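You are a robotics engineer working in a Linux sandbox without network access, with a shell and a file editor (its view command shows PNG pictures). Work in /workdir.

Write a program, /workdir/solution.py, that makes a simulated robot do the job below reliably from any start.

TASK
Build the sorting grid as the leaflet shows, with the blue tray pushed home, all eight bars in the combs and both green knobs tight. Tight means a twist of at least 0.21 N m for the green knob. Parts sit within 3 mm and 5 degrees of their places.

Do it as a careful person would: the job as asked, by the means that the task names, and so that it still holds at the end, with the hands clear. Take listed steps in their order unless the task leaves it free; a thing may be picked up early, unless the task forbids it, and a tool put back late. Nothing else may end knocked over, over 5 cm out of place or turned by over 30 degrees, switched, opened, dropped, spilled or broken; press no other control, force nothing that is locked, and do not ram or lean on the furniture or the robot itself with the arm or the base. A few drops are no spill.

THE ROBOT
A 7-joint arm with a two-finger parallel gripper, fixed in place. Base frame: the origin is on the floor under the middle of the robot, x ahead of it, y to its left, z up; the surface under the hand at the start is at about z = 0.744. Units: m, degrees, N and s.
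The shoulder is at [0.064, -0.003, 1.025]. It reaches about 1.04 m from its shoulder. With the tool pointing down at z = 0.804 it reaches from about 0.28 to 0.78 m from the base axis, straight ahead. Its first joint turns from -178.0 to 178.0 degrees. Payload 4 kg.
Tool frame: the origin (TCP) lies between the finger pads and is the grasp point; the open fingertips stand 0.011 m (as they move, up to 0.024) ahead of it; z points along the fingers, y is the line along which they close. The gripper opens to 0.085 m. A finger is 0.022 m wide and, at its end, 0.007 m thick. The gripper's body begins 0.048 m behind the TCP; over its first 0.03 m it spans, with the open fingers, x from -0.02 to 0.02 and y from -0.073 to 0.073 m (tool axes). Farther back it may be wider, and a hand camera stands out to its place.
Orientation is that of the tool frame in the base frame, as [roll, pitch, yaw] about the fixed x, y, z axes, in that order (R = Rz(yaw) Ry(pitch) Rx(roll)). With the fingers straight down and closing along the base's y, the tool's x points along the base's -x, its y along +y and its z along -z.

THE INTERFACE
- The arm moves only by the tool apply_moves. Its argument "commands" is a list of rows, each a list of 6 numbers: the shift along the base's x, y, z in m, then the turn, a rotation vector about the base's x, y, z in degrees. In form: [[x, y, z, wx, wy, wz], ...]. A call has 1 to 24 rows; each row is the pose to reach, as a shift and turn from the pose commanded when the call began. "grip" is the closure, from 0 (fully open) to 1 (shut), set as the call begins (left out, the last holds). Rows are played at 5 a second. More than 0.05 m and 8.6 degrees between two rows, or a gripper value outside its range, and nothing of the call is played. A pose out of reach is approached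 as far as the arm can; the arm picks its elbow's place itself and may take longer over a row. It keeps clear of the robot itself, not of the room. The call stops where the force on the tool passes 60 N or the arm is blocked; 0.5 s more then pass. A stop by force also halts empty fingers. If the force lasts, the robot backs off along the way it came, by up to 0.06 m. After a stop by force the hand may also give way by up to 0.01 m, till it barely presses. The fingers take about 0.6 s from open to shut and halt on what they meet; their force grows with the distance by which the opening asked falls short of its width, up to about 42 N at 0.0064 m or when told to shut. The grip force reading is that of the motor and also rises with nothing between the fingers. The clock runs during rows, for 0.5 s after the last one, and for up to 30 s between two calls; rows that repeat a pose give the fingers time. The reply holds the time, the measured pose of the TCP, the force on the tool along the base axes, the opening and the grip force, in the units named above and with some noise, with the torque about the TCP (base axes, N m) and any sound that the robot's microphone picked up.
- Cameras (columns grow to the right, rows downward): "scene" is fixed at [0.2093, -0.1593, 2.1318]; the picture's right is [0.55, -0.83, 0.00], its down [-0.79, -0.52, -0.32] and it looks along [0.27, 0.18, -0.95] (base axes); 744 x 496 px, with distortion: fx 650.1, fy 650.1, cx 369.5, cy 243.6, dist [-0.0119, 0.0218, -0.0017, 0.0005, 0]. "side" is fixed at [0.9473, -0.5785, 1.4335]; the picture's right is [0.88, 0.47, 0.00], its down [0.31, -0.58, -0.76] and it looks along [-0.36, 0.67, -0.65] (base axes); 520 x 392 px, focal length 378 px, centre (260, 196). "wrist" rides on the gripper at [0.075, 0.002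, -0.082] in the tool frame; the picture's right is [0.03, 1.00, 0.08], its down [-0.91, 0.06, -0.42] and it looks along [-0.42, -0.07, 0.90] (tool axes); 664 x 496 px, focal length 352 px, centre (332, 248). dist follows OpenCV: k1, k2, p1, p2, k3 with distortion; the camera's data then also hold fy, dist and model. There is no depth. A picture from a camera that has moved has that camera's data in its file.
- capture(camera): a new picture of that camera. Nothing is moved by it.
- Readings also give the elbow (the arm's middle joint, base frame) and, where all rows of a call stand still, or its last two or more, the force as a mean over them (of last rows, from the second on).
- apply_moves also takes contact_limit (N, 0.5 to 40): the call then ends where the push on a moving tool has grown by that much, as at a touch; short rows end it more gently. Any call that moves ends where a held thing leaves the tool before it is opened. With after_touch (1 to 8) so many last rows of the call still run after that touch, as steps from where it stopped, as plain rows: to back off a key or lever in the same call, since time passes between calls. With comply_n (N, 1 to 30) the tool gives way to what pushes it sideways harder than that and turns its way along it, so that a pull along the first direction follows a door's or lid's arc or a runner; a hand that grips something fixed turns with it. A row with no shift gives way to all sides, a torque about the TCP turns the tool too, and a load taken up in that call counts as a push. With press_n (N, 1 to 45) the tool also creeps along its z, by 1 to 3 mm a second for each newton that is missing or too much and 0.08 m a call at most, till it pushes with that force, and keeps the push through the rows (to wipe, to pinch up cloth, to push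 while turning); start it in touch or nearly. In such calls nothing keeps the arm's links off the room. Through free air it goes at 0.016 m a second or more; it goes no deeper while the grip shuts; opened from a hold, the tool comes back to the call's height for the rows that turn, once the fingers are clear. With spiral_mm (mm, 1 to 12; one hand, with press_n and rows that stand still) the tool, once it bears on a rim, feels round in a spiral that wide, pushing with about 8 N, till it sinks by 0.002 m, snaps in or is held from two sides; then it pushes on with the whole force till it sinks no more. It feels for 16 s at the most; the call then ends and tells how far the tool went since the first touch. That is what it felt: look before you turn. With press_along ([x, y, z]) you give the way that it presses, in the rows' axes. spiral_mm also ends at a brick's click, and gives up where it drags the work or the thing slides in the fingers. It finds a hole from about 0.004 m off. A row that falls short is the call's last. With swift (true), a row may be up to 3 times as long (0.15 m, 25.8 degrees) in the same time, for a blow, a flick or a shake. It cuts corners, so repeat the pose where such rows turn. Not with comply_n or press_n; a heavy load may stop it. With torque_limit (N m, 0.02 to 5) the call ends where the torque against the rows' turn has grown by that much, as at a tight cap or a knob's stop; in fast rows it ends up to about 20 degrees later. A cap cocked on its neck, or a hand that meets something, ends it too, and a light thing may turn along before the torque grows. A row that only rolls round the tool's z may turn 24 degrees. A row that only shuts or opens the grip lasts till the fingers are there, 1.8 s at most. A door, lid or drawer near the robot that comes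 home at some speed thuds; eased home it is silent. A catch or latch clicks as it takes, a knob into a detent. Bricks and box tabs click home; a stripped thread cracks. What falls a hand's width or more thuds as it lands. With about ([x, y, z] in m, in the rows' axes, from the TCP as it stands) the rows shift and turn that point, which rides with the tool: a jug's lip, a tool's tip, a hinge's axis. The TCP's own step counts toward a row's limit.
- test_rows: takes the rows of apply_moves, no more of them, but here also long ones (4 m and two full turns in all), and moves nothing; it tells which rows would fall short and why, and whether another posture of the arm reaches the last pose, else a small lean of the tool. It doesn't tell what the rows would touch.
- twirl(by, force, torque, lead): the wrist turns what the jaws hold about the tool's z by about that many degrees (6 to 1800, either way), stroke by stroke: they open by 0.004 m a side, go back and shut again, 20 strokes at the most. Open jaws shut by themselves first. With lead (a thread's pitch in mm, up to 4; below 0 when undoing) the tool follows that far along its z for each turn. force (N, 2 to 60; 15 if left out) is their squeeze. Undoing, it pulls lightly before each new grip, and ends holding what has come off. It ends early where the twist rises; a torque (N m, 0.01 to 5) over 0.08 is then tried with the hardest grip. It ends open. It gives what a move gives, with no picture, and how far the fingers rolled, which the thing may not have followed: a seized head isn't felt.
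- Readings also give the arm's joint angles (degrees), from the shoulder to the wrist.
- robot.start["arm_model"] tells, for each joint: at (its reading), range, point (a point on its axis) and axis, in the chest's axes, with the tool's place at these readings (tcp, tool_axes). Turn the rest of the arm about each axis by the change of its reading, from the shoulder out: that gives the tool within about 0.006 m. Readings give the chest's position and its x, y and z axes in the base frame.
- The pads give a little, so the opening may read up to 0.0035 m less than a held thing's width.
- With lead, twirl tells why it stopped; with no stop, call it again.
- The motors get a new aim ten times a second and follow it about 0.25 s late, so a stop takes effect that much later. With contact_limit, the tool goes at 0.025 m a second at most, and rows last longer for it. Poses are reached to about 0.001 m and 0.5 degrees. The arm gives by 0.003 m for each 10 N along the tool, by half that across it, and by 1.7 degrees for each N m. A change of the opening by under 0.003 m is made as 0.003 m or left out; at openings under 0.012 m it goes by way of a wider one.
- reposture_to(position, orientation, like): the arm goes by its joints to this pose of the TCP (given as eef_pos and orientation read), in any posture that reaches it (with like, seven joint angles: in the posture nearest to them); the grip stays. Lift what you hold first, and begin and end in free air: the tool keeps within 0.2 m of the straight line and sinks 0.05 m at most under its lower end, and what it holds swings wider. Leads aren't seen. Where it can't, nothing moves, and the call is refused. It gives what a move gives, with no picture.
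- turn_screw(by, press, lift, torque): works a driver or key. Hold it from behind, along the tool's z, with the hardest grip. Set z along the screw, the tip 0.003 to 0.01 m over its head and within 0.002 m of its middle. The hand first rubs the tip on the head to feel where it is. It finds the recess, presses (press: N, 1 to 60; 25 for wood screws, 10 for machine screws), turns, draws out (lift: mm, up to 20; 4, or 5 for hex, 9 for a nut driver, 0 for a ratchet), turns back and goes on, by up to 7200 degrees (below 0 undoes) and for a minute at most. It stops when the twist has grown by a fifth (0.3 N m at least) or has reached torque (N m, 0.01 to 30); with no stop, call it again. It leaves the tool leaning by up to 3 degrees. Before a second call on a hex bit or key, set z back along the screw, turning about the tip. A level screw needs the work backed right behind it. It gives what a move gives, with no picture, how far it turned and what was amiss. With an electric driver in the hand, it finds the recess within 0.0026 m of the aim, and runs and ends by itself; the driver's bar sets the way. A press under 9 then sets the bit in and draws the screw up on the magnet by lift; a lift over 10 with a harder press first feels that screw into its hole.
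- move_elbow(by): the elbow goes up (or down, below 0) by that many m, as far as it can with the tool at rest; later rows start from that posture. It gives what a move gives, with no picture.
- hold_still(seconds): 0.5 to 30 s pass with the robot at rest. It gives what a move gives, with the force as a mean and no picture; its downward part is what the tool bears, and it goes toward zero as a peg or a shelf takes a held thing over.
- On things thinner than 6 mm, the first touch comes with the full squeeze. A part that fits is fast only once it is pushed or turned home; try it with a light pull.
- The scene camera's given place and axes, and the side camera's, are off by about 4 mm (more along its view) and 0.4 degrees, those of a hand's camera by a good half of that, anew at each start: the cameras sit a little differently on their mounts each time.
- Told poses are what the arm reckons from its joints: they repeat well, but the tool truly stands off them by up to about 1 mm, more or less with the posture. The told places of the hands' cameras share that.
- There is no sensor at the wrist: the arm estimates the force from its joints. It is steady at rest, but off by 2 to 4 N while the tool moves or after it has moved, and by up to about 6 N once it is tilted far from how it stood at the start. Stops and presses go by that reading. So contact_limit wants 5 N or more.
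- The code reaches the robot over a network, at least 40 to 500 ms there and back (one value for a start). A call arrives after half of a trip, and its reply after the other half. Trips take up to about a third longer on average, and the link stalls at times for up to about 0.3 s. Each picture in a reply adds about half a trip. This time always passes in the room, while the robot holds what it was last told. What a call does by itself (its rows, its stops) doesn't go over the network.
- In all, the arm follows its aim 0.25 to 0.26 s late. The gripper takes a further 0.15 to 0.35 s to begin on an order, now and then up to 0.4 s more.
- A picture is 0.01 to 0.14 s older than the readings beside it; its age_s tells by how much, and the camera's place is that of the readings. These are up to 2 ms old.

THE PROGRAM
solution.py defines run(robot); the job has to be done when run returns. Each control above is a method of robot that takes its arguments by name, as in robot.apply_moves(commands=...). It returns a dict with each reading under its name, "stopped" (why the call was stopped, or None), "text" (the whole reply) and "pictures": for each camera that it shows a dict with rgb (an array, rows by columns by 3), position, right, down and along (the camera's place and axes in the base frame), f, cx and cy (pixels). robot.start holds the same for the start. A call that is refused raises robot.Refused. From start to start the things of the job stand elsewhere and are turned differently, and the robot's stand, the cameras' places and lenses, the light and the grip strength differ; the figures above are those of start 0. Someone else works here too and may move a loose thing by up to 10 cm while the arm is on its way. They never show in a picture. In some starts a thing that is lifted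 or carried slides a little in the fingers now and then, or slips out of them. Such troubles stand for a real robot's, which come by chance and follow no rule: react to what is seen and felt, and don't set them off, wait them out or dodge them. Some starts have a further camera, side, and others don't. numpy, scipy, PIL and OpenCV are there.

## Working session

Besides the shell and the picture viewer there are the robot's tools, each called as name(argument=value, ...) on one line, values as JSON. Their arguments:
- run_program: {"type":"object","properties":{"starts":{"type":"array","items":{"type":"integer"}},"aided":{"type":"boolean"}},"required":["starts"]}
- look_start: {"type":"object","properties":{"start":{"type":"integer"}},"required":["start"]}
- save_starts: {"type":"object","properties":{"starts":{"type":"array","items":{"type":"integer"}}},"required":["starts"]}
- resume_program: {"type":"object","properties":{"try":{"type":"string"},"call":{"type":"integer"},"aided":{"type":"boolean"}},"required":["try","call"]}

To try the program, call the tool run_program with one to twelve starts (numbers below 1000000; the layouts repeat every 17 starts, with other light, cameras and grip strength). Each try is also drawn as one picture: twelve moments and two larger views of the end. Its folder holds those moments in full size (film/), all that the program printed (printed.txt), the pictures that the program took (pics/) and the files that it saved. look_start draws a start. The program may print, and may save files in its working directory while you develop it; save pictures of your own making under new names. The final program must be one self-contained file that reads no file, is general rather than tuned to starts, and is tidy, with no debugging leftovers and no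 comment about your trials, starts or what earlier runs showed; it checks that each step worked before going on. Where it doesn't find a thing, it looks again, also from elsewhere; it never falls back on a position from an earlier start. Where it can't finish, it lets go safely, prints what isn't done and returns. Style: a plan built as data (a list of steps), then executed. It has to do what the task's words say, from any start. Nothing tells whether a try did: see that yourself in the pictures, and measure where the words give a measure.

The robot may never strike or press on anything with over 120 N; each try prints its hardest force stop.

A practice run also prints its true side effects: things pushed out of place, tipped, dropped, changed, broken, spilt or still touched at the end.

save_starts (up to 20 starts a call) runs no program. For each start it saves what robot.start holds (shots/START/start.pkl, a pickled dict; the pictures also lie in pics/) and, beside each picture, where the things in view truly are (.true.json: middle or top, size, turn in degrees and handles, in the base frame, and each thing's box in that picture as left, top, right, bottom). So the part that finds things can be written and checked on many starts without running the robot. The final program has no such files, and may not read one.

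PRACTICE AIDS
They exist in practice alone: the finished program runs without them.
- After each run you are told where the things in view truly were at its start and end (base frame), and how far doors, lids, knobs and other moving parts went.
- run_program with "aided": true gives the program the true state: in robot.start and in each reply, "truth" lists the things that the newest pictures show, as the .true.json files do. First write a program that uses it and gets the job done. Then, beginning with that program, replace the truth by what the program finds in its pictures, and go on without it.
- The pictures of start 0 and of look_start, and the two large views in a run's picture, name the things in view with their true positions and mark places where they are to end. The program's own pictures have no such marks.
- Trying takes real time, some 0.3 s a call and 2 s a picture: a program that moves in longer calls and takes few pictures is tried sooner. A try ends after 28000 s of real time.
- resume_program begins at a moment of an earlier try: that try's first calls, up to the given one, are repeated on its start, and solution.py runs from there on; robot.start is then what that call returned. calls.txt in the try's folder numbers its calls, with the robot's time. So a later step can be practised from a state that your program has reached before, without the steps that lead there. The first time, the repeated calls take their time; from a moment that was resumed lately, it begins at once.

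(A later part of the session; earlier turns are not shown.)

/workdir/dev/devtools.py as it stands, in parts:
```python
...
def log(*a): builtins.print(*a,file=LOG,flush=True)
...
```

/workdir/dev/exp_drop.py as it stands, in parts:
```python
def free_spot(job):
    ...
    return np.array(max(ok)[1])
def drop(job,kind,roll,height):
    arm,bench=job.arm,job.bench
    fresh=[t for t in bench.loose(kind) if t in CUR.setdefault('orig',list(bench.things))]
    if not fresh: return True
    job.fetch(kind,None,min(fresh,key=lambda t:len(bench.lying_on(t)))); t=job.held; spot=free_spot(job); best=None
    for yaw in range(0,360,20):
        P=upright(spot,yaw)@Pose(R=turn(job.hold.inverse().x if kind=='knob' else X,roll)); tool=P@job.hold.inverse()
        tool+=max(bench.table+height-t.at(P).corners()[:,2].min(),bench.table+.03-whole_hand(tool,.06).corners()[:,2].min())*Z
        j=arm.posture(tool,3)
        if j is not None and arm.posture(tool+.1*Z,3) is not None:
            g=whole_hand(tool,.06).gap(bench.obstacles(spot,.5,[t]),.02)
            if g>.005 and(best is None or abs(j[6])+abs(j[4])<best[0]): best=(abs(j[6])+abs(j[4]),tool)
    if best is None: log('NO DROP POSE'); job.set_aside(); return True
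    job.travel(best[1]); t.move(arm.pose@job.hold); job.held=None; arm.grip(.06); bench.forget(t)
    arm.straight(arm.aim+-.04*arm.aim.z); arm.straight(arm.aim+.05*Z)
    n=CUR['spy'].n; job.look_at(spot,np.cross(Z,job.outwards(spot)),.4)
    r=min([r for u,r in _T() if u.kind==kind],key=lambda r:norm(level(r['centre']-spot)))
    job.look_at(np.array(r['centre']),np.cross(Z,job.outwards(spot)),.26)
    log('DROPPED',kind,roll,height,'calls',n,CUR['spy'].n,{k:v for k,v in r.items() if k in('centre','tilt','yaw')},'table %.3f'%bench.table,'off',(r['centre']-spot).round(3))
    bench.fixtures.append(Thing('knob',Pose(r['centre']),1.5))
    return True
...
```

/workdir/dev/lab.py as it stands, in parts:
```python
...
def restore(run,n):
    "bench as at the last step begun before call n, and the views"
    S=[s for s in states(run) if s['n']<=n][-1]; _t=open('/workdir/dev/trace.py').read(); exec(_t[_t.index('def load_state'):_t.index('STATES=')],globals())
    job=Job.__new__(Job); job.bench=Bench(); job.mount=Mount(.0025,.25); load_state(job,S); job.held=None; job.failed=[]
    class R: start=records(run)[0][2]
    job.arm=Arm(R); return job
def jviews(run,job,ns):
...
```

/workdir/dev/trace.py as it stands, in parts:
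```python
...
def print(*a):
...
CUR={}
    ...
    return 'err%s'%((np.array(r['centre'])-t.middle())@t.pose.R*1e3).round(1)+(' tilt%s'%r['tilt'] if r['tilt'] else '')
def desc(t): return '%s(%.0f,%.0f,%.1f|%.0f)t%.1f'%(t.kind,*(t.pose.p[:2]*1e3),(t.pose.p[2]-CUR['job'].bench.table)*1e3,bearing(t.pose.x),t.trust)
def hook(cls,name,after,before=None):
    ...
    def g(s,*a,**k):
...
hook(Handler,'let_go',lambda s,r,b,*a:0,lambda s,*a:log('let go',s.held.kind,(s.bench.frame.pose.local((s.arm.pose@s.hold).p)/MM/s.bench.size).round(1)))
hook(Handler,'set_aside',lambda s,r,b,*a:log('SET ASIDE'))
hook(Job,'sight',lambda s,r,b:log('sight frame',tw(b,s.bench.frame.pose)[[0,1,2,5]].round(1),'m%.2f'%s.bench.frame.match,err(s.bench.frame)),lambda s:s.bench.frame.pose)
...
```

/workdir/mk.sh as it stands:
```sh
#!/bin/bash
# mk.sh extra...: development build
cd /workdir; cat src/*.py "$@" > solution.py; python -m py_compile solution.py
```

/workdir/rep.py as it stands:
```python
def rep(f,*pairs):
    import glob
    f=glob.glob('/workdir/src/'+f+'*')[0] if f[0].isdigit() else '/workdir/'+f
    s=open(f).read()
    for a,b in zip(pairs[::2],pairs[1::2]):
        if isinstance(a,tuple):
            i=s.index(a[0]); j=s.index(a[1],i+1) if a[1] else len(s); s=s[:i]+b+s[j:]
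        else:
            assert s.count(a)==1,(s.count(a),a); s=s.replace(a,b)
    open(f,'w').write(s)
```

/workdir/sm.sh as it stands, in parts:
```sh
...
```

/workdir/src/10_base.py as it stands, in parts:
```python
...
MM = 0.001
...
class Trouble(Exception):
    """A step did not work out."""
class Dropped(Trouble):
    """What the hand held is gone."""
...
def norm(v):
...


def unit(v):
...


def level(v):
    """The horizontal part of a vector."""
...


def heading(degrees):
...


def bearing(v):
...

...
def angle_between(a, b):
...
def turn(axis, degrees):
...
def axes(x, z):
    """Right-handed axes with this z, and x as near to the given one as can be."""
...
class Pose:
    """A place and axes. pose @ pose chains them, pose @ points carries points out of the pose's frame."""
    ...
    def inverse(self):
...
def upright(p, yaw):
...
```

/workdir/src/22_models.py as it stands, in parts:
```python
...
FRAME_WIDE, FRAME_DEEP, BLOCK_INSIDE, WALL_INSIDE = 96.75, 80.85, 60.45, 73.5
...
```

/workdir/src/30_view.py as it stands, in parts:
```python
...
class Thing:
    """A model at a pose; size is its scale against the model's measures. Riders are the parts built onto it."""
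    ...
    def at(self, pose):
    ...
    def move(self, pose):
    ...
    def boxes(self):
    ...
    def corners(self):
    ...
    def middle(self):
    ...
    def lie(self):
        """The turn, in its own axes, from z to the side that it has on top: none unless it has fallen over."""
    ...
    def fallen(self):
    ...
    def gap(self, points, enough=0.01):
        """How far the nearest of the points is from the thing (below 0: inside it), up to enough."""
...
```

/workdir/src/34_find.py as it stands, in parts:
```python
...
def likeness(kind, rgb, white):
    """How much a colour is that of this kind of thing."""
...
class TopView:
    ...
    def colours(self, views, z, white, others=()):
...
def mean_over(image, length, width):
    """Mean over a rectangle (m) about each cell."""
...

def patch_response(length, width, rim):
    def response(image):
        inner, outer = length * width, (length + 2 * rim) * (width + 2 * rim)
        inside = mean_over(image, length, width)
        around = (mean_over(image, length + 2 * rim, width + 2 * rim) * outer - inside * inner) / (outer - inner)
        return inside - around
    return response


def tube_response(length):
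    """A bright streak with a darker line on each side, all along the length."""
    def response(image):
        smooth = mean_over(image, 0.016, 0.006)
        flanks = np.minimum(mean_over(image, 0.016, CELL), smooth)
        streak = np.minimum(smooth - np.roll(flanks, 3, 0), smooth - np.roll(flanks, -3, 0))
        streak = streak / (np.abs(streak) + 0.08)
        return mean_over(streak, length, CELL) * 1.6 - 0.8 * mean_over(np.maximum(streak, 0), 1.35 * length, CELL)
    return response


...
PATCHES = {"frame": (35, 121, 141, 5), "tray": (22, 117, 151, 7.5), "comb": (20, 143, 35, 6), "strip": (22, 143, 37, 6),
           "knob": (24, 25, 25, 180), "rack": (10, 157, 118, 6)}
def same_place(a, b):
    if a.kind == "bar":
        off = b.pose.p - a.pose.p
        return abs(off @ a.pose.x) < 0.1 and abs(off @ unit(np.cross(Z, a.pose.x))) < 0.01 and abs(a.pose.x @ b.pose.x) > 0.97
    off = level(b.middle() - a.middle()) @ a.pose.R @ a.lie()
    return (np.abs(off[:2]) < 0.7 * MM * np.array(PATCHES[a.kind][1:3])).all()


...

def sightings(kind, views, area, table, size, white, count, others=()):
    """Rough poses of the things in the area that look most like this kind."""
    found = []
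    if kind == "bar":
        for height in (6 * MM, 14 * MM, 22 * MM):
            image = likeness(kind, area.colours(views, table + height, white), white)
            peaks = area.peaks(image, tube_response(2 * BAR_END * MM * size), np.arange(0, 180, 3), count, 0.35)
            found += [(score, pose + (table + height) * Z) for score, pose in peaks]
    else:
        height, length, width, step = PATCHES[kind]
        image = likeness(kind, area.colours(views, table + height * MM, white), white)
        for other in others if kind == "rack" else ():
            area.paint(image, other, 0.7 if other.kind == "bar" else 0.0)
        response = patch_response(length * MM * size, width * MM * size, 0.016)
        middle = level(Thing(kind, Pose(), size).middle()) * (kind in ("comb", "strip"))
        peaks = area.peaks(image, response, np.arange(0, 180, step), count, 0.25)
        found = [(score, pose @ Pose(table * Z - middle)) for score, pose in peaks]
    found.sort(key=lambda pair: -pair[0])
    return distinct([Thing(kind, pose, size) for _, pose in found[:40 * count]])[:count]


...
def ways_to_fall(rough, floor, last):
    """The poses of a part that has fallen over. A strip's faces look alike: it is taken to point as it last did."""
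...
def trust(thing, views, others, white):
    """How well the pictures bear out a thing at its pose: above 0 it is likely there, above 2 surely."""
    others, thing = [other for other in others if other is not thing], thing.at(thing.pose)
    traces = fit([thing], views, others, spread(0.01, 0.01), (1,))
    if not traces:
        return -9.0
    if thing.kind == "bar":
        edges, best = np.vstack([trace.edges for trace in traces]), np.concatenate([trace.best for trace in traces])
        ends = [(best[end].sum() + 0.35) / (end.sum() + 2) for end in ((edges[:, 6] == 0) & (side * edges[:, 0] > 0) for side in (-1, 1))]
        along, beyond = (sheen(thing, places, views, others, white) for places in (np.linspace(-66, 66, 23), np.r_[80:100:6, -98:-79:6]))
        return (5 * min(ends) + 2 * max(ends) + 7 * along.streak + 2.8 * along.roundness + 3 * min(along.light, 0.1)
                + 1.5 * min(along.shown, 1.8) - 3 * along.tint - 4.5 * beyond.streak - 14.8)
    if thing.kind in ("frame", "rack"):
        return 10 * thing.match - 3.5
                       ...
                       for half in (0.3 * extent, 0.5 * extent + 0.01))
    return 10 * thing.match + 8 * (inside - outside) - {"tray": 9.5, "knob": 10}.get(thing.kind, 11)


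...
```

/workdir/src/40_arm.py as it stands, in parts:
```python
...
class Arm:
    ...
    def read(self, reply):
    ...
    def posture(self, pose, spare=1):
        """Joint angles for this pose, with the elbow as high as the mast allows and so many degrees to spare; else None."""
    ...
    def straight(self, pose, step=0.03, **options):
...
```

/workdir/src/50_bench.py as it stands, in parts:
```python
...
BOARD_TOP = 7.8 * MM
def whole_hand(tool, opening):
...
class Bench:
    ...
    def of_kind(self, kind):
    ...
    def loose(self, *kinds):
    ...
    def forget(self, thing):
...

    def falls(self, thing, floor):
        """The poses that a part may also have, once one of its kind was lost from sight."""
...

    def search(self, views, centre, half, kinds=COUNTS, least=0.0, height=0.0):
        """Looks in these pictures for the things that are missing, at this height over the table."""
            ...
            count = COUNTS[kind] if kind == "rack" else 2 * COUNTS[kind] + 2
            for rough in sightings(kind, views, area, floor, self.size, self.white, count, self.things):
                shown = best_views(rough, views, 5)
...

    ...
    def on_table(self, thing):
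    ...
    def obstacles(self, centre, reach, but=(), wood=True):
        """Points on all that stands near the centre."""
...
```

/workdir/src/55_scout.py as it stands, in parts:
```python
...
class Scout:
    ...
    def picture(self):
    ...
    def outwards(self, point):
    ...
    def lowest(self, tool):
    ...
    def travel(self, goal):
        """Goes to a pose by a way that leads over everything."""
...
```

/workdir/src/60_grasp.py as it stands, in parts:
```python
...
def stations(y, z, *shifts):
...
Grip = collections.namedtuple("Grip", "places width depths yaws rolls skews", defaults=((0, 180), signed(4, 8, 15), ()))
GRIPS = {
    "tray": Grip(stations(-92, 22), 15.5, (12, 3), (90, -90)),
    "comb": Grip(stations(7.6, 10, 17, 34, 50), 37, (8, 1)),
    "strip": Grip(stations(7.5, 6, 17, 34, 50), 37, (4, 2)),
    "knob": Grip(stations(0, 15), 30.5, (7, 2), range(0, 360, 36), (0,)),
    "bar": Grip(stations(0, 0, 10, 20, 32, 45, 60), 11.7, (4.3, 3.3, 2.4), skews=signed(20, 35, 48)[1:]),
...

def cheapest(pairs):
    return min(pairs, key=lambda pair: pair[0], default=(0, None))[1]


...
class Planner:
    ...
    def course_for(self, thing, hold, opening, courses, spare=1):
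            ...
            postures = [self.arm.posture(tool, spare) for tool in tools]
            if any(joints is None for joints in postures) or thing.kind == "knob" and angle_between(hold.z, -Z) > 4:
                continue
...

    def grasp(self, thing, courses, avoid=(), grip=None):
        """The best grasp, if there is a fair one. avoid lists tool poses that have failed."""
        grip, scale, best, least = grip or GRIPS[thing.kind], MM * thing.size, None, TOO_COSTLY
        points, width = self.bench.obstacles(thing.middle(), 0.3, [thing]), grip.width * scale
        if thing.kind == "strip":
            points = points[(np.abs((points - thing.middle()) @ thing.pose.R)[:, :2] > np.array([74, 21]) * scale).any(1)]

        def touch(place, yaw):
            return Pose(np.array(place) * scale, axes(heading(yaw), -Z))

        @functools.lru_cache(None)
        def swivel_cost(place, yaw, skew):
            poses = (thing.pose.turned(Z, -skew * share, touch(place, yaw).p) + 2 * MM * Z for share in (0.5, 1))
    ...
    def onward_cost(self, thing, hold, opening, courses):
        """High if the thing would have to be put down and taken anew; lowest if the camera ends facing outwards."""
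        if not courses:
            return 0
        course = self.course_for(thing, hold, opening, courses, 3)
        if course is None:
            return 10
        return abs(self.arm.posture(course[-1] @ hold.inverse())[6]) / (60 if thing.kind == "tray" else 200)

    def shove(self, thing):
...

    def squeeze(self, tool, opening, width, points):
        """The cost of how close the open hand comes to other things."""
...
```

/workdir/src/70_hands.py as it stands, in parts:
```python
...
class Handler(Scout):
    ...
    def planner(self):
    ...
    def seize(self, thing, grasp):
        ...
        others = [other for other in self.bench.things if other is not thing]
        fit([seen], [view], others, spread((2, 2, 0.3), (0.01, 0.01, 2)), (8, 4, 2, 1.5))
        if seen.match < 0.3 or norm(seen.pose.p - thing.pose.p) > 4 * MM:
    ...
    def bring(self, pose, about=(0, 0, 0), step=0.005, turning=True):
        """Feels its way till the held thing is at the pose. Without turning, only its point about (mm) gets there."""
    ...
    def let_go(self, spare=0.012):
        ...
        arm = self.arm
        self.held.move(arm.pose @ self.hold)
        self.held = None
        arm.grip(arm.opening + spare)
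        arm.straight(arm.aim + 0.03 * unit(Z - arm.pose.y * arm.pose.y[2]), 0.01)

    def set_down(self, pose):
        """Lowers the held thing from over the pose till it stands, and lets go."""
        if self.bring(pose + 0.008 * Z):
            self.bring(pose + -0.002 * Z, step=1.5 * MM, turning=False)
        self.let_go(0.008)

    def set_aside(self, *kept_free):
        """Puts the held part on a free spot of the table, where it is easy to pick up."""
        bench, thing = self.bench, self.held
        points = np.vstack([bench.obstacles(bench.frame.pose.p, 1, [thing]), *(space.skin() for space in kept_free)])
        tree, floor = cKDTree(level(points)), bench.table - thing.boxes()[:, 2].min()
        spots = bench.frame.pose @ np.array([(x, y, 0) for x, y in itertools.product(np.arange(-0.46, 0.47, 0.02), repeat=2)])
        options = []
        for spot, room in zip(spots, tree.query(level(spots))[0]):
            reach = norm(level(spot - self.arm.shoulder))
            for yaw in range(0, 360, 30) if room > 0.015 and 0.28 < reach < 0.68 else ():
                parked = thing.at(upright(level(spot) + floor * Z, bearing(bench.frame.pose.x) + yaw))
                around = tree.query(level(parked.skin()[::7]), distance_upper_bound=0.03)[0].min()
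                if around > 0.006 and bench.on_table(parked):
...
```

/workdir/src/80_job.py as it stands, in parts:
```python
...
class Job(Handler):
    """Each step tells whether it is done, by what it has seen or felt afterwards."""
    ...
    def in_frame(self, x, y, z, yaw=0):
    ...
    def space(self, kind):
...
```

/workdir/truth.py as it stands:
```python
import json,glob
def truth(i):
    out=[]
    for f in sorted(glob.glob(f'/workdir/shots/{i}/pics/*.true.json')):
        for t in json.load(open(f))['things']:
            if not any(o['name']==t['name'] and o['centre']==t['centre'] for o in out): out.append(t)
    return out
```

View /workdir/v/a.png

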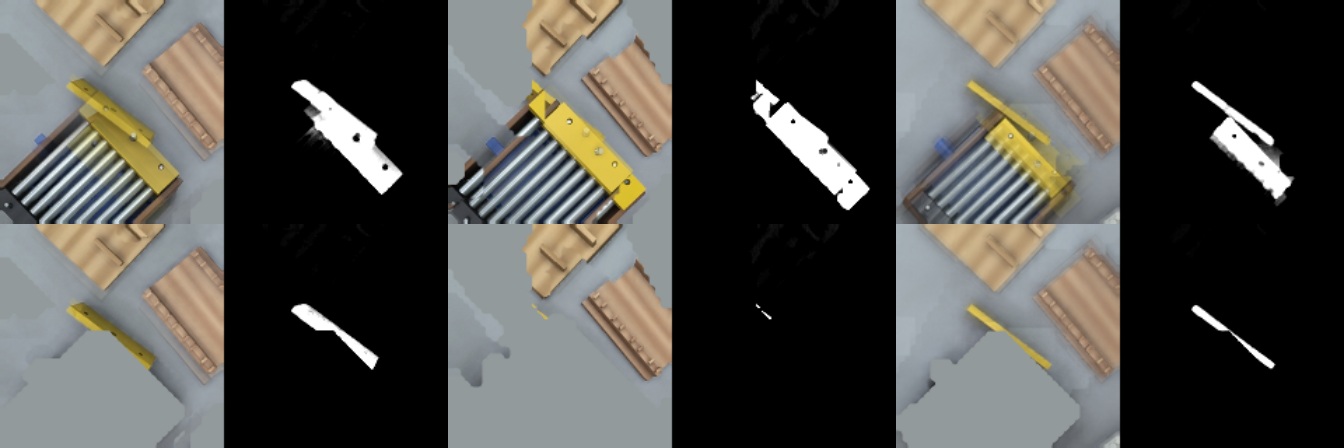

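```bash
cd /workdir && cat > /tmp/e.py <<'EOF'
import sys; sys.path.insert(0,'/workdir')
from rep import rep
rep('34',('def patch_response','def tube_response'),'''def patch_response(length, widths, rim=0.016):
    """A rectangle that stands out from its surroundings; the first of the widths is the likeliest."""
    def response(image):
        found = []
        for rank, width in enumerate(widths):
            inner, outer = length * width, (length + 2 * rim) * (width + 2 * rim)
            inside = mean_over(image, length, width)
            around = (mean_over(image, length + 2 * rim, width + 2 * rim) * outer - inside * inner) / (outer - inner)
            found.append((inside - around) * 0.75 ** rank)
        return np.max(found, axis=0)
    return response


''',
'''count, others=()):
    """Rough poses of the things in the area that look most like this kind."""''',
'''count, others=(), on_edge=False):
    """Rough poses of the things in the area that look most like this kind, if need be also standing on edge."""''',
'''        image = likeness(kind, area.colours(views, table + height * MM, white), white)
''','''        built = [rider for other in others for rider in other.riders if rider.kind == kind]
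        image = likeness(kind, area.colours(views, table + height * MM, white, built), white)
''',
'patch_response(length * MM * size, width * MM * size, 0.016)','patch_response(length * MM * size, [width * MM * size] + [0.014] * on_edge)',
'''    return 10 * thing.match + 8 * (inside - outside) - {''','''    return 10 * thing.match + 8 * (inside - outside) + 2 * thing.fallen() - {''')
rep('50',('    def falls(','    def search('),'''    def lost(self, kind):
        """The surest of the things of this kind that have gone from their places, if any."""
        return max((thing for thing in self.gone if thing.kind == kind), key=lambda thing: thing.trust, default=None)

    def falls(self, thing, floor):
        """The poses that a part may also have, once one of its kind is lost."""
        return ways_to_fall(thing, floor, self.lost(thing.kind).pose) if self.lost(thing.kind) else []

''','''self.white, count, self.things):''','''self.white, count, self.things, bool(self.lost(kind))):''')
rep('60','''def cheapest(''','''def grip_for(thing):
    """A knob on its rim is taken across its star, a long part on edge by its faces."""
    grip, top = GRIPS[thing.kind], thing.lie() @ Z
    if abs(top[2]) > 0.8:
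        return grip
    if thing.kind == "knob":
        return grip._replace(yaws=(0, 180))
    thickness = thing.shape.boxes[:, 2].max() / MM
    return Grip(stations(7.5 + 8 * round(top[1]), thickness / 2, 20, 40, 58), thickness, (6, 1))


def cheapest(''',
'''            if any(joints is None for joints in postures) or thing.kind == "knob" and angle_between(hold.z, -Z) > 4:''',
'''            if any(joints is None for joints in postures) or angle_between(hold.z, -Z) > (4 if thing.kind == "knob" else 50):''',
'grip or GRIPS[thing.kind], MM','grip or grip_for(thing), MM',
'''        points, width = self.bench.obstacles(thing.middle(), 0.3, [thing]), grip.width * scale
        if thing.kind == "strip":''','''        points, width, lie = self.bench.obstacles(thing.middle(), 0.3, [thing]), grip.width * scale, thing.lie()
        if thing.kind == "strip" and not thing.fallen():''',
'axes(heading(yaw), -Z))\n\n        @functools.lru_cache(None)\n        def swivel','lie @ axes(heading(yaw), -Z))\n\n        @functools.lru_cache(None)\n        def swivel',
'''lowest if the camera ends facing outwards."""
''','''lowest if the camera ends facing outwards.

        A fallen part is best taken with the hand leaning against the turn that will right it.
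        """
        if thing.fallen():
            on_edge = abs(hold.z[1]) > 0.5
            return 0 if on_edge else max(0, angle_between(hold.z, -Z) - angle_between(thing.lie() @ Z, Z) + 42) / 3
''',
'''    def squeeze(''','''    def parking(self, thing, hold, opening, kept_free):
        """A free pose for a held part, if any: as nearly upright as the hand can lean; on a board only if need be."""
        bench, way = self.bench, hold.inverse().z
        tilts = sorted({max(0, angle_between(way, -Z) - lean) for lean in (70, 58, 45)})
        for floor, tilt in itertools.product((0, BOARD_TOP), tilts):
            rest = Pose(R=turn(np.cross(way, -Z), tilt))
            rest += (bench.table + floor - thing.at(rest).corners()[:, 2].min()) * Z
            if whole_hand(rest @ hold.inverse(), opening).corners()[:, 2].min() < bench.table + floor + 2 * MM and tilt < tilts[-1]:
                continue
            points = np.vstack([bench.obstacles(bench.frame.pose.p, 1, [thing], not floor), *(space.skin() for space in kept_free)])
            for pose in self.free_spots(thing, rest, points):
                tool = pose @ hold.inverse()
                if all(self.arm.posture(tool + lift * Z) is not None for lift in (0, 0.1)) and whole_hand(tool, opening).gap(points) > 3 * MM:
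                    return pose
        return None

    def free_spots(self, thing, rest, points):
        """The resting pose, moved to where none of the points are: first where there is most room, and near by."""
        bench, tree, found = self.bench, cKDTree(level(points)), []
        spots = level(bench.frame.pose @ np.array([(x, y, 0) for x, y in itertools.product(np.arange(-0.46, 0.47, 0.02), repeat=2)]))
        skin = level(np.vstack([thing.at(pose).skin()[::14] for pose in (rest, Pose())]))
        for spot, room in zip(spots, tree.query(spots)[0]):
            reach = norm(level(spot - self.arm.shoulder))
            for yaw in range(0, 360, 30) if room > 0.015 and 0.28 < reach < 0.68 else ():
                place = upright(spot, bearing(bench.frame.pose.x) + yaw)
                around = tree.query(place @ skin, distance_upper_bound=0.03)[0].min()
                if around > 0.006 and bench.on_table(thing.at(place)):
                    found.append((norm(level(spot - thing.pose.p)) - 20 * min(around, 0.025) + abs(reach - 0.48), place @ rest))
        return [pose for _, pose in sorted(found, key=lambda pair: pair[0])]

    def squeeze(''')
rep('70',('    def set_aside(',None),'''    def set_aside(self, *kept_free):
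        """Puts the held part where it is easy to pick up. One that is still tilted then tips the rest of the way."""
        arm, thing = self.arm, self.held
        pose = self.planner.parking(thing, self.hold, arm.opening + 0.012, kept_free)
        if pose is None:
            raise Trouble(f"there is no free spot for the {thing.kind}")
        self.travel(pose @ self.hold.inverse() + 0.04 * Z)
        self.set_down(pose)
        if angle_between(pose.z, Z) > 15:
            self.bench.forget(thing)
            arm.straight(arm.aim + -0.04 * arm.aim.z, 0.01)
''',
'''        self.held.move(arm.pose @ self.hold)
        self.held = None
        arm.grip(arm.opening + spare)
        arm.straight(arm.aim + 0.03 * unit(Z - arm.pose.y * arm.pose.y[2]), 0.01)''',
'''        self.held.move(arm.pose @ self.hold)
        back = -arm.pose.z if self.held.pose.z[2] < 0.8 else unit(Z - arm.pose.y * arm.pose.y[2])
        self.held = None
        arm.grip(arm.opening + spare)
        arm.straight(arm.aim + 0.03 * back, 0.01)''',
'''            self.bring(pose + -0.002 * Z, step=1.5 * MM, turning=False)''',
'''            lowest = self.held.at(pose).corners()[:, 2].min()
            self.bring(pose + (self.bench.table - lowest - 0.002) * Z, step=1.5 * MM, turning=False)''',
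'''(0.01, 0.01, 2)), (8, 4, 2, 1.5))''','''(0.01, 0.01, 2)), (8, 4, 2, 1.5), pivot=thing.pose @ Pose(R=thing.lie()))''')
EOF
python /tmp/e.py
cat > /tmp/a.py <<'EOF'
exec(open('/workdir/dev/lab.py').read())
def d(t,b): return '%s tilt %.0f z %.1f m%.2f t%.1f'%((t.middle()*1e3).round(),angle_between(t.pose.z,Z),(t.corners()[:,2].min()-b.table)*1e3,t.match,t.trust)
run='023_start88'; job=restore(run,436); b=job.bench; b.gone=[Thing('strip',upright(0*Z,40))]; c=np.array([.597,.195,.765])
for ns in ([437,439],[441,443],list(range(445,480))):
    V=jviews(run,job,ns); t0=time.time(); b.search(V,c,.3,['strip']); print(len(V),'cpu %.1f'%(time.time()-t0))
    for t in b.loose('strip'):
        print('  ',d(t,b),t.pose.y); t0=time.time(); g=job.planner.grasp(t,None); print(g and (g.cost,g.hold.p,g.tool.z),time.time()-t0)
        if g: P=job.planner.parking(t,g.hold,g.width+.012,()); print(P.p,P.z,time.time()-t0)
        b.things.remove(t)
for run,a,e,c in (('024_start103',99,108,[.604,.04,.77]),('024_start104',106,114,[.394,-.281,.75]),('024_start105',75,83,[.354,.232,.757])):
    job=restore(run,a); b=job.bench; V=jviews(run,job,list(range(a,e+1))); c=np.array(c)
    for t in b.of_kind('knob'): b.forget(t)
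    b.search(V[:2],c,.3,['knob'])
    for t in b.of_kind('knob'):
      if t.fallen():
        print('  ',d(t,b)); t0=time.time(); g=job.planner.grasp(t,None); print(g and (g.cost,g.hold.p,angle_between(g.hold.z,-Z)),time.time()-t0)
        if g: P=job.planner.parking(t,g.hold,g.width+.012,()); print(P.p,angle_between(P.z,Z),time.time()-t0)
EOF
python /tmp/a.py
```

```text
2 cpu 0.4
   [598. 195. 765.] tilt 90 z -0.7 m0.87 t7.7 [ 0.  0. -1.]
(np.float64(5.903454183464395), array([0.06, 0.  , 0.02]), array([ 0.,  0., -1.])) 1.5766453742980957
[0.5  0.13 0.77] [-0.51  0.49  0.71] 2.1660687923431396
2 cpu 0.1
17 cpu 0.1
   [602.  48. 770.] tilt 90 z 9.7 m0.58 t3.5
(np.float64(6.245470957615464), array([-0.01,  0.  ,  0.03]), np.float64(47.50459271376084)) 0.12364816665649414
[0.38 0.35 0.75] 2.504592716377267 0.8570699691772461
   [ 393. -281.  749.] tilt 89 z 0.8 m0.73 t4.5
(np.float64(10.732117436301085), array([0.01, 0.  , 0.03]), np.float64(67.80386785660046)) 0.09398388862609863
[ 0.4  -0.3   0.74] 22.80386785684841 0.5125019550323486
   [355. 231. 756.] tilt 172 z -3.0 m0.67 t2.7
(np.float64(8.085426353453), array([-0.  ,  0.  ,  0.01]), np.float64(131.09747846545403)) 0.3541116714477539
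[0.4  0.28 0.76] 86.09747846534731 0.8907113075256348
```

```bash
cd /workdir && python - <<'EOF'
from rep import rep
rep('34','''    off = level(b.middle() - a.middle()) @ a.pose.R @ a.lie()
    return (np.abs(off[:2]) < 0.7 * MM * np.array(PATCHES[a.kind][1:3])).all()''','''    off = b.middle() - a.middle()
    aside = np.abs(level(off) @ a.pose.R @ a.lie())[:2]
    return abs(off[2]) < 0.035 and (aside < 0.7 * MM * np.array(PATCHES[a.kind][1:3])).all()''')
s=open('dev/exp_drop.py').read()
open('dev/exp_tumble.py','w').write(s[:s.index('def drop(')]+'''
_approach=Job.approach
def approach(job,goal,heights):
    t,arm,bench=job.held,job.arm,job.bench; n=CUR.setdefault('drops',collections.Counter()); rng=CUR.setdefault('rng',np.random.default_rng(int(bench.size*1e6)))
    key=t.kind,len(job.built)
    if t.kind not in('comb','strip','knob') or n[key] or (t.kind!='knob' and n[t.kind]): return _approach(job,goal,heights)
    n[key]+=1; n[t.kind]+=1; side=np.sign(goal.p[0])
    for _ in range(200):
        if t.kind=='knob': P=upright(free_spot(job)+.05*Z,rng.uniform(0,360))@Pose(R=turn(job.hold.inverse().y,40))
        else: P=job.in_frame(side*(FRAME_WIDE+7.5+rng.uniform(3,12)),rng.uniform(-50,10),125,90*side+rng.uniform(-8,8))
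        if arm.posture(P@job.hold.inverse(),3) is not None and job.lowest(P@job.hold.inverse())>bench.table+.04: break
    job.travel(P@job.hold.inverse()); arm.grip(.06); job.robot.hold_still(seconds=2); job.picture()
    t.move(arm.pose@job.hold); job.held=None; bench.forget(t); raise Dropped('FORCED '+t.kind)
Job.approach=approach
''')
rep('dev/trace.py',"bearing(t.pose.x),t.trust)","bearing(t.pose.x),t.trust)+(' FALLEN%.0f'%angle_between(t.pose.z,Z) if t.fallen() else '')",
"hook(Handler,'set_aside'","hook(Planner,'parking',lambda s,r,b,t,h,*a:log('parking',r and desc(t.at(r)),'tilt %.0f hold %.0f cpu%.1f'%(angle_between(r.z,Z) if r else -1,angle_between(h.z,-Z),CUR['cpu'])))\nhook(Handler,'set_aside'")
EOF
./mk.sh dev/devtools.py dev/trace.py dev/exp_tumble.py; sed -i 's/|SOUND|/|SOUND|parking|FALLEN|/' sm.sh
```

```text
(no output)
```

run_program(starts=[102,103,104,105,106,107], aided=true)

```text
start 102: the program ran to its end; ended at 1824 s after 802 calls; force stops 0; side effects: none; picture: runs/025_start102/film.png
truly, at the start (base frame, m): brown grid frame middle [0.624, 0.186, 0.783], turned -52.0 degrees; blue catch tray middle [0.507, 0.076, 0.761], turned 45.0 degrees; black comb middle [0.299, 0.202, 0.76], turned -147.0 degrees; yellow clamp strip middle [0.356, 0.243, 0.764], turned 11.0 degrees; grid bar middle [0.471, 0.294, 0.754], turned 102.0 degrees; grid bar middle [0.299, 0.397, 0.75], turned 26.0 degrees; grid bar middle [0.386, 0.385, 0.754], turned 40.0 degrees; grid bar middle [0.584, 0.501, 0.75], turned -104.0 degrees; black comb middle [0.643, -0.151, 0.76], turned 41.0 degrees; yellow clamp strip middle [0.672, -0.098, 0.764], turned 35.0 degrees; grid bar middle [0.752, 0.105, 0.75], turned 30.0 degrees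; grid bar middle [0.774, -0.256, 0.75], turned -143.0 degrees; grid bar middle [0.799, -0.134, 0.75], turned -55.0 degrees; grid bar middle [0.91, 0.041, 0.75], turned 121.0 degrees; green knob middle [0.38, 0.12, 0.754], turned -79.0 degrees; green knob middle [0.543, -0.064, 0.754], turned -128.0 degrees
truly, at the end (base frame, m): brown grid frame middle [0.624, 0.186, 0.783], turned -52.0 degrees; blue catch tray middle [0.612, 0.175, 0.769], turned -52.0 degrees; black comb middle [0.578, 0.245, 0.798], turned 128.0 degrees; yellow clamp strip middle [0.578, 0.245, 0.812], turned 128.0 degrees; grid bar middle [0.668, 0.221, 0.801], turned -52.0 degrees; grid bar middle [0.604, 0.173, 0.801], turned -52.0 degrees; grid bar middle [0.656, 0.211, 0.801], turned -52.0 degrees; grid bar middle [0.643, 0.202, 0.801], turned 128.0 degrees; black comb middle [0.67, 0.128, 0.798], turned -52.0 degrees; yellow clamp strip middle [0.67, 0.128, 0.812], turned -52.0 degrees; grid bar middle [0.58, 0.152, 0.801], turned 128.0 degrees; grid bar middle [0.592, 0.162, 0.801], turned 128.0 degrees; grid bar middle [0.618, 0.182, 0.801], turned -52.0 degrees; grid bar middle [0.631, 0.191, 0.801], turned 128.0 degrees; green knob middle [0.475, 0.247, 0.757], turned -74.0 degrees; green knob middle [0.674, 0.122, 0.826], turned -180.0 degrees

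start 103: the program ran to its end; ended at 1846 s after 867 calls; force stops 0; side effects: none; picture: runs/025_start103/film.png
truly, at the start (base frame, m): brown grid frame middle [0.539, 0.348, 0.79], turned -40.0 degrees; blue catch tray middle [0.424, 0.19, 0.765], turned 56.0 degrees; black comb middle [0.237, 0.287, 0.764], turned -116.0 degrees; yellow clamp strip middle [0.26, 0.383, 0.768], turned 42.0 degrees; grid bar middle [0.308, 0.586, 0.752], turned 61.0 degrees; grid bar middle [0.407, 0.475, 0.769], turned 128.0 degrees; grid bar middle [0.488, 0.562, 0.752], turned -37.0 degrees; grid bar middle [0.414, 0.553, 0.769], turned 141.0 degrees; black comb middle [0.703, -0.072, 0.763], turned 57.0 degrees; yellow clamp strip middle [0.649, 0.094, 0.768], turned 44.0 degrees; grid bar middle [0.819, 0.135, 0.752], turned 42.0 degrees; grid bar middle [0.625, 0.168, 0.756], turned 176.0 degrees; grid bar middle [0.74, 0.245, 0.769], turned 140.0 degrees; grid bar middle [0.769, 0.279, 0.769], turned 140.0 degrees; green knob middle [0.135, 0.396, 0.765], turned -123.0 degrees; green knob middle [0.584, 0.075, 0.765], turned -25.0 degrees
truly, at the end (base frame, m): brown grid frame middle [0.538, 0.348, 0.79], turned -40.0 degrees; blue catch tray middle [0.526, 0.334, 0.774], turned -40.0 degrees; black comb middle [0.475, 0.403, 0.807], turned 140.0 degrees; yellow clamp strip middle [0.602, 0.293, 0.822], turned -41.0 degrees; grid bar middle [0.509, 0.314, 0.81], turned -40.0 degrees; grid bar middle [0.58, 0.398, 0.81], turned 140.0 degrees; grid bar middle [0.555, 0.37, 0.81], turned 140.0 degrees; grid bar middle [0.532, 0.342, 0.81], turned -40.0 degrees; black comb middle [0.603, 0.294, 0.807], turned -40.0 degrees; yellow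 clamp strip middle [0.475, 0.403, 0.822], turned 139.0 degrees; grid bar middle [0.498, 0.298, 0.81], turned -40.0 degrees; grid bar middle [0.569, 0.383, 0.81], turned 139.0 degrees; grid bar middle [0.546, 0.355, 0.81], turned 139.0 degrees; grid bar middle [0.522, 0.327, 0.81], turned 140.0 degrees; green knob middle [0.609, 0.288, 0.839], turned 67.0 degrees; green knob middle [0.468, 0.408, 0.839], turned -155.0 degrees

start 104: the program ran to its end; ended at 1946 s after 766 calls; force stops 0; side effects: none; picture: runs/025_start104/film.png
truly, at the start (base frame, m): brown grid frame middle [0.49, -0.116, 0.776], turned -86.0 degrees; blue catch tray middle [0.305, -0.13, 0.753], turned -2.0 degrees; black comb middle [0.293, 0.072, 0.752], turned 179.0 degrees; yellow clamp strip middle [0.374, 0.072, 0.755], turned -16.0 degrees; grid bar middle [0.252, 0.148, 0.741], turned 89.0 degrees; grid bar middle [0.464, -0.418, 0.757], turned 104.0 degrees; grid bar middle [0.505, -0.408, 0.757], turned 104.0 degrees; grid bar middle [0.546, -0.398, 0.757], turned 104.0 degrees; black comb middle [0.233, -0.398, 0.752], turned 9.0 degrees; yellow clamp strip middle [0.341, -0.381, 0.755], turned -150.0 degrees; grid bar middle [0.458, 0.144, 0.757], turned 69.0 degrees; grid bar middle [0.498, 0.129, 0.757], turned 69.0 degrees; grid bar middle [0.525, -0.296, 0.741], turned 1.0 degrees; grid bar middle [0.526, -0.254, 0.741], turned -9.0 degrees; green knob middle [0.437, 0.228, 0.745], turned -65.0 degrees; green knob middle [0.211, -0.564, 0.745], turned 86.0 degrees
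truly, at the end (base frame, m): brown grid frame middle [0.49, -0.116, 0.776], turned -86.0 degrees; blue catch tray middle [0.473, -0.118, 0.761], turned -86.0 degrees; black comb middle [0.484, -0.037, 0.792], turned 94.0 degrees; yellow clamp strip middle [0.484, -0.037, 0.806], turned 94.0 degrees; grid bar middle [0.448, -0.119, 0.795], turned -86.0 degrees; grid bar middle [0.465, -0.118, 0.795], turned 94.0 degrees; grid bar middle [0.482, -0.116, 0.795], turned 94.0 degrees; grid bar middle [0.516, -0.114, 0.795], turned 94.0 degrees; black comb middle [0.496, -0.194, 0.792], turned -86.0 degrees; yellow clamp strip middle [0.496, -0.195, 0.806], turned -86.0 degrees; grid bar middle [0.533, -0.113, 0.795], turned -86.0 degrees; grid bar middle [0.55, -0.111, 0.795], turned -86.0 degrees; grid bar middle [0.498, -0.116, 0.795], turned -86.0 degrees; grid bar middle [0.431, -0.12, 0.795], turned -86.0 degrees; green knob middle [0.483, -0.029, 0.822], turned -155.0 degrees; green knob middle [0.496, -0.202, 0.822], turned -171.0 degrees

start 105: the program ran to its end; ended at 1917 s after 853 calls; force stops 0; side effects: none; picture: runs/025_start105/film.png
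truly, at the start (base frame, m): brown grid frame middle [0.568, 0.313, 0.787], turned -44.0 degrees; blue catch tray middle [0.425, 0.153, 0.765], turned -123.0 degrees; black comb middle [0.195, 0.298, 0.756], turned -140.0 degrees; yellow clamp strip middle [0.287, 0.371, 0.768], turned 61.0 degrees; grid bar middle [0.689, 0.117, 0.769], turned 139.0 degrees; grid bar middle [0.716, 0.148, 0.769], turned 139.0 degrees; grid bar middle [0.743, 0.179, 0.769], turned 139.0 degrees; grid bar middle [0.367, 0.43, 0.753], turned 132.0 degrees; black comb middle [0.631, -0.126, 0.762], turned 4.0 degrees; yellow clamp strip middle [0.619, 0.07, 0.768], turned 32.0 degrees; grid bar middle [0.386, 0.515, 0.769], turned 127.0 degrees; grid bar middle [0.419, 0.539, 0.769], turned 127.0 degrees; grid bar middle [0.552, -0.003, 0.761], turned 154.0 degrees; grid bar middle [0.688, 0.06, 0.753], turned 138.0 degrees; green knob middle [0.226, 0.459, 0.765], turned -118.0 degrees; green knob middle [0.531, -0.07, 0.757], turned -47.0 degrees
truly, at the end (base frame, m): brown grid frame middle [0.568, 0.313, 0.787], turned -44.0 degrees; blue catch tray middle [0.557, 0.3, 0.772], turned -44.0 degrees; black comb middle [0.513, 0.366, 0.803], turned 137.0 degrees; yellow clamp strip middle [0.623, 0.26, 0.816], turned -44.0 degrees; grid bar middle [0.596, 0.344, 0.805], turned 136.0 degrees; grid bar middle [0.608, 0.356, 0.805], turned -44.0 degrees; grid bar middle [0.574, 0.32, 0.805], turned 136.0 degrees; grid bar middle [0.585, 0.332, 0.805], turned -44.0 degrees; black comb middle [0.623, 0.261, 0.803], turned -44.0 degrees; yellow clamp strip middle [0.512, 0.366, 0.816], turned 136.0 degrees; grid bar middle [0.551, 0.296, 0.806], turned -44.0 degrees; grid bar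 middle [0.562, 0.308, 0.805], turned -44.0 degrees; grid bar middle [0.529, 0.272, 0.805], turned 136.0 degrees; grid bar middle [0.54, 0.283, 0.805], turned 136.0 degrees; green knob middle [0.507, 0.371, 0.831], turned 50.0 degrees; green knob middle [0.628, 0.255, 0.831], turned 63.0 degrees

start 106: the program ran to its end; ended at 2250 s after 1198 calls; force stops 0; side effects: none; picture: runs/025_start106/film.png
truly, at the start (base frame, m): brown grid frame middle [0.611, 0.267, 0.784], turned 139.0 degrees; blue catch tray middle [0.477, 0.11, 0.76], turned 39.0 degrees; black comb middle [0.268, 0.254, 0.758], turned -134.0 degrees; yellow clamp strip middle [0.328, 0.31, 0.762], turned -131.0 degrees; grid bar middle [0.305, 0.44, 0.747], turned 118.0 degrees; grid bar middle [0.438, 0.265, 0.747], turned -133.0 degrees; grid bar middle [0.458, 0.433, 0.764], turned -17.0 degrees; grid bar middle [0.486, 0.554, 0.747], turned 132.0 degrees; black comb middle [0.572, -0.053, 0.758], turned -134.0 degrees; yellow clamp strip middle [0.659, 0.014, 0.762], turned 13.0 degrees; grid bar middle [0.906, 0.131, 0.747], turned -51.0 degrees; grid bar middle [0.81, -0.087, 0.749], turned -55.0 degrees; grid bar middle [0.79, 0.122, 0.764], turned 118.0 degrees; grid bar middle [0.752, 0.057, 0.763], turned 123.0 degrees; green knob middle [0.231, 0.354, 0.76], turned -136.0 degrees; green knob middle [0.675, -0.139, 0.76], turned 81.0 degrees
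truly, at the end (base frame, m): brown grid frame middle [0.611, 0.267, 0.784], turned 139.0 degrees; blue catch tray middle [0.623, 0.28, 0.768], turned 139.0 degrees; black comb middle [0.548, 0.322, 0.801], turned 139.0 degrees; yellow clamp strip middle [0.328, 0.31, 0.762], turned -131.0 degrees; grid bar middle [0.593, 0.247, 0.804], turned -41.0 degrees; grid bar middle [0.653, 0.315, 0.804], turned 139.0 degrees; grid bar middle [0.547, 0.239, 0.793], turned -42.0 degrees; grid bar middle [0.615, 0.275, 0.804], turned -41.0 degrees; black comb middle [0.673, 0.213, 0.801], turned -41.0 degrees; yellow clamp strip middle [0.659, 0.014, 0.762], turned 13.0 degrees; grid bar middle [0.604, 0.261, 0.804], turned -41.0 degrees; grid bar middle [0.581, 0.233, 0.804], turned -41.0 degrees; grid bar middle [0.64, 0.301, 0.804], turned 139.0 degrees; grid bar middle [0.629, 0.288, 0.804], turned 139.0 degrees; green knob middle [0.231, 0.354, 0.76], turned -136.0 degrees; green knob middle [0.675, -0.139, 0.76], turned 81.0 degrees

start 107: the program ran to its end; ended at 1247 s after 581 calls; force stops 0; side effects: none; picture: runs/025_start107/film.png
truly, at the start (base frame, m): brown grid frame middle [0.52, -0.097, 0.79], turned -96.0 degrees; blue catch tray middle [0.337, -0.117, 0.765], turned 3.0 degrees; black comb middle [0.271, 0.183, 0.763], turned -174.0 degrees; yellow clamp strip middle [0.367, 0.151, 0.766], turned 9.0 degrees; grid bar middle [0.474, -0.314, 0.769], turned 95.0 degrees; grid bar middle [0.517, -0.31, 0.769], turned -85.0 degrees; grid bar middle [0.531, 0.252, 0.752], turned 11.0 degrees; grid bar middle [0.633, 0.165, 0.757], turned -169.0 degrees; black comb middle [0.294, -0.307, 0.763], turned -165.0 degrees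; yellow clamp strip middle [0.379, -0.342, 0.766], turned 22.0 degrees; grid bar middle [0.547, -0.446, 0.752], turned 13.0 degrees; grid bar middle [0.503, 0.145, 0.769], turned 91.0 degrees; grid bar middle [0.371, -0.46, 0.759], turned 150.0 degrees; grid bar middle [0.656, -0.263, 0.752], turned 89.0 degrees; green knob middle [0.338, 0.023, 0.757], turned -177.0 degrees; green knob middle [0.301, -0.543, 0.757], turned 81.0 degrees
truly, at the end (base frame, m): brown grid frame middle [0.52, -0.097, 0.79], turned -96.0 degrees; blue catch tray middle [0.502, -0.095, 0.773], turned -96.0 degrees; black comb middle [0.511, -0.18, 0.806], turned -96.0 degrees; yellow clamp strip middle [0.511, -0.181, 0.821], turned -96.0 degrees; grid bar middle [0.546, -0.1, 0.809], turned 84.0 degrees; grid bar middle [0.565, -0.101, 0.809], turned -96.0 degrees; grid bar middle [0.474, -0.091, 0.809], turned -96.0 degrees; grid bar middle [0.51, -0.096, 0.809], turned 84.0 degrees; black comb middle [0.528, -0.014, 0.806], turned 84.0 degrees; yellow clamp strip middle [0.51, -0.242, 0.762], turned 96.0 degrees; grid bar middle [0.492, -0.094, 0.809], turned -96.0 degrees; grid bar middle [0.528, -0.098, 0.809], turned -96.0 degrees; grid bar middle [0.456, -0.091, 0.809], turned 84.0 degrees; grid bar middle [0.583, -0.102, 0.809], turned 84.0 degrees; green knob middle [0.338, 0.023, 0.757], turned -177.0 degrees; green knob middle [0.301, -0.543, 0.757], turned 81.0 degrees
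```

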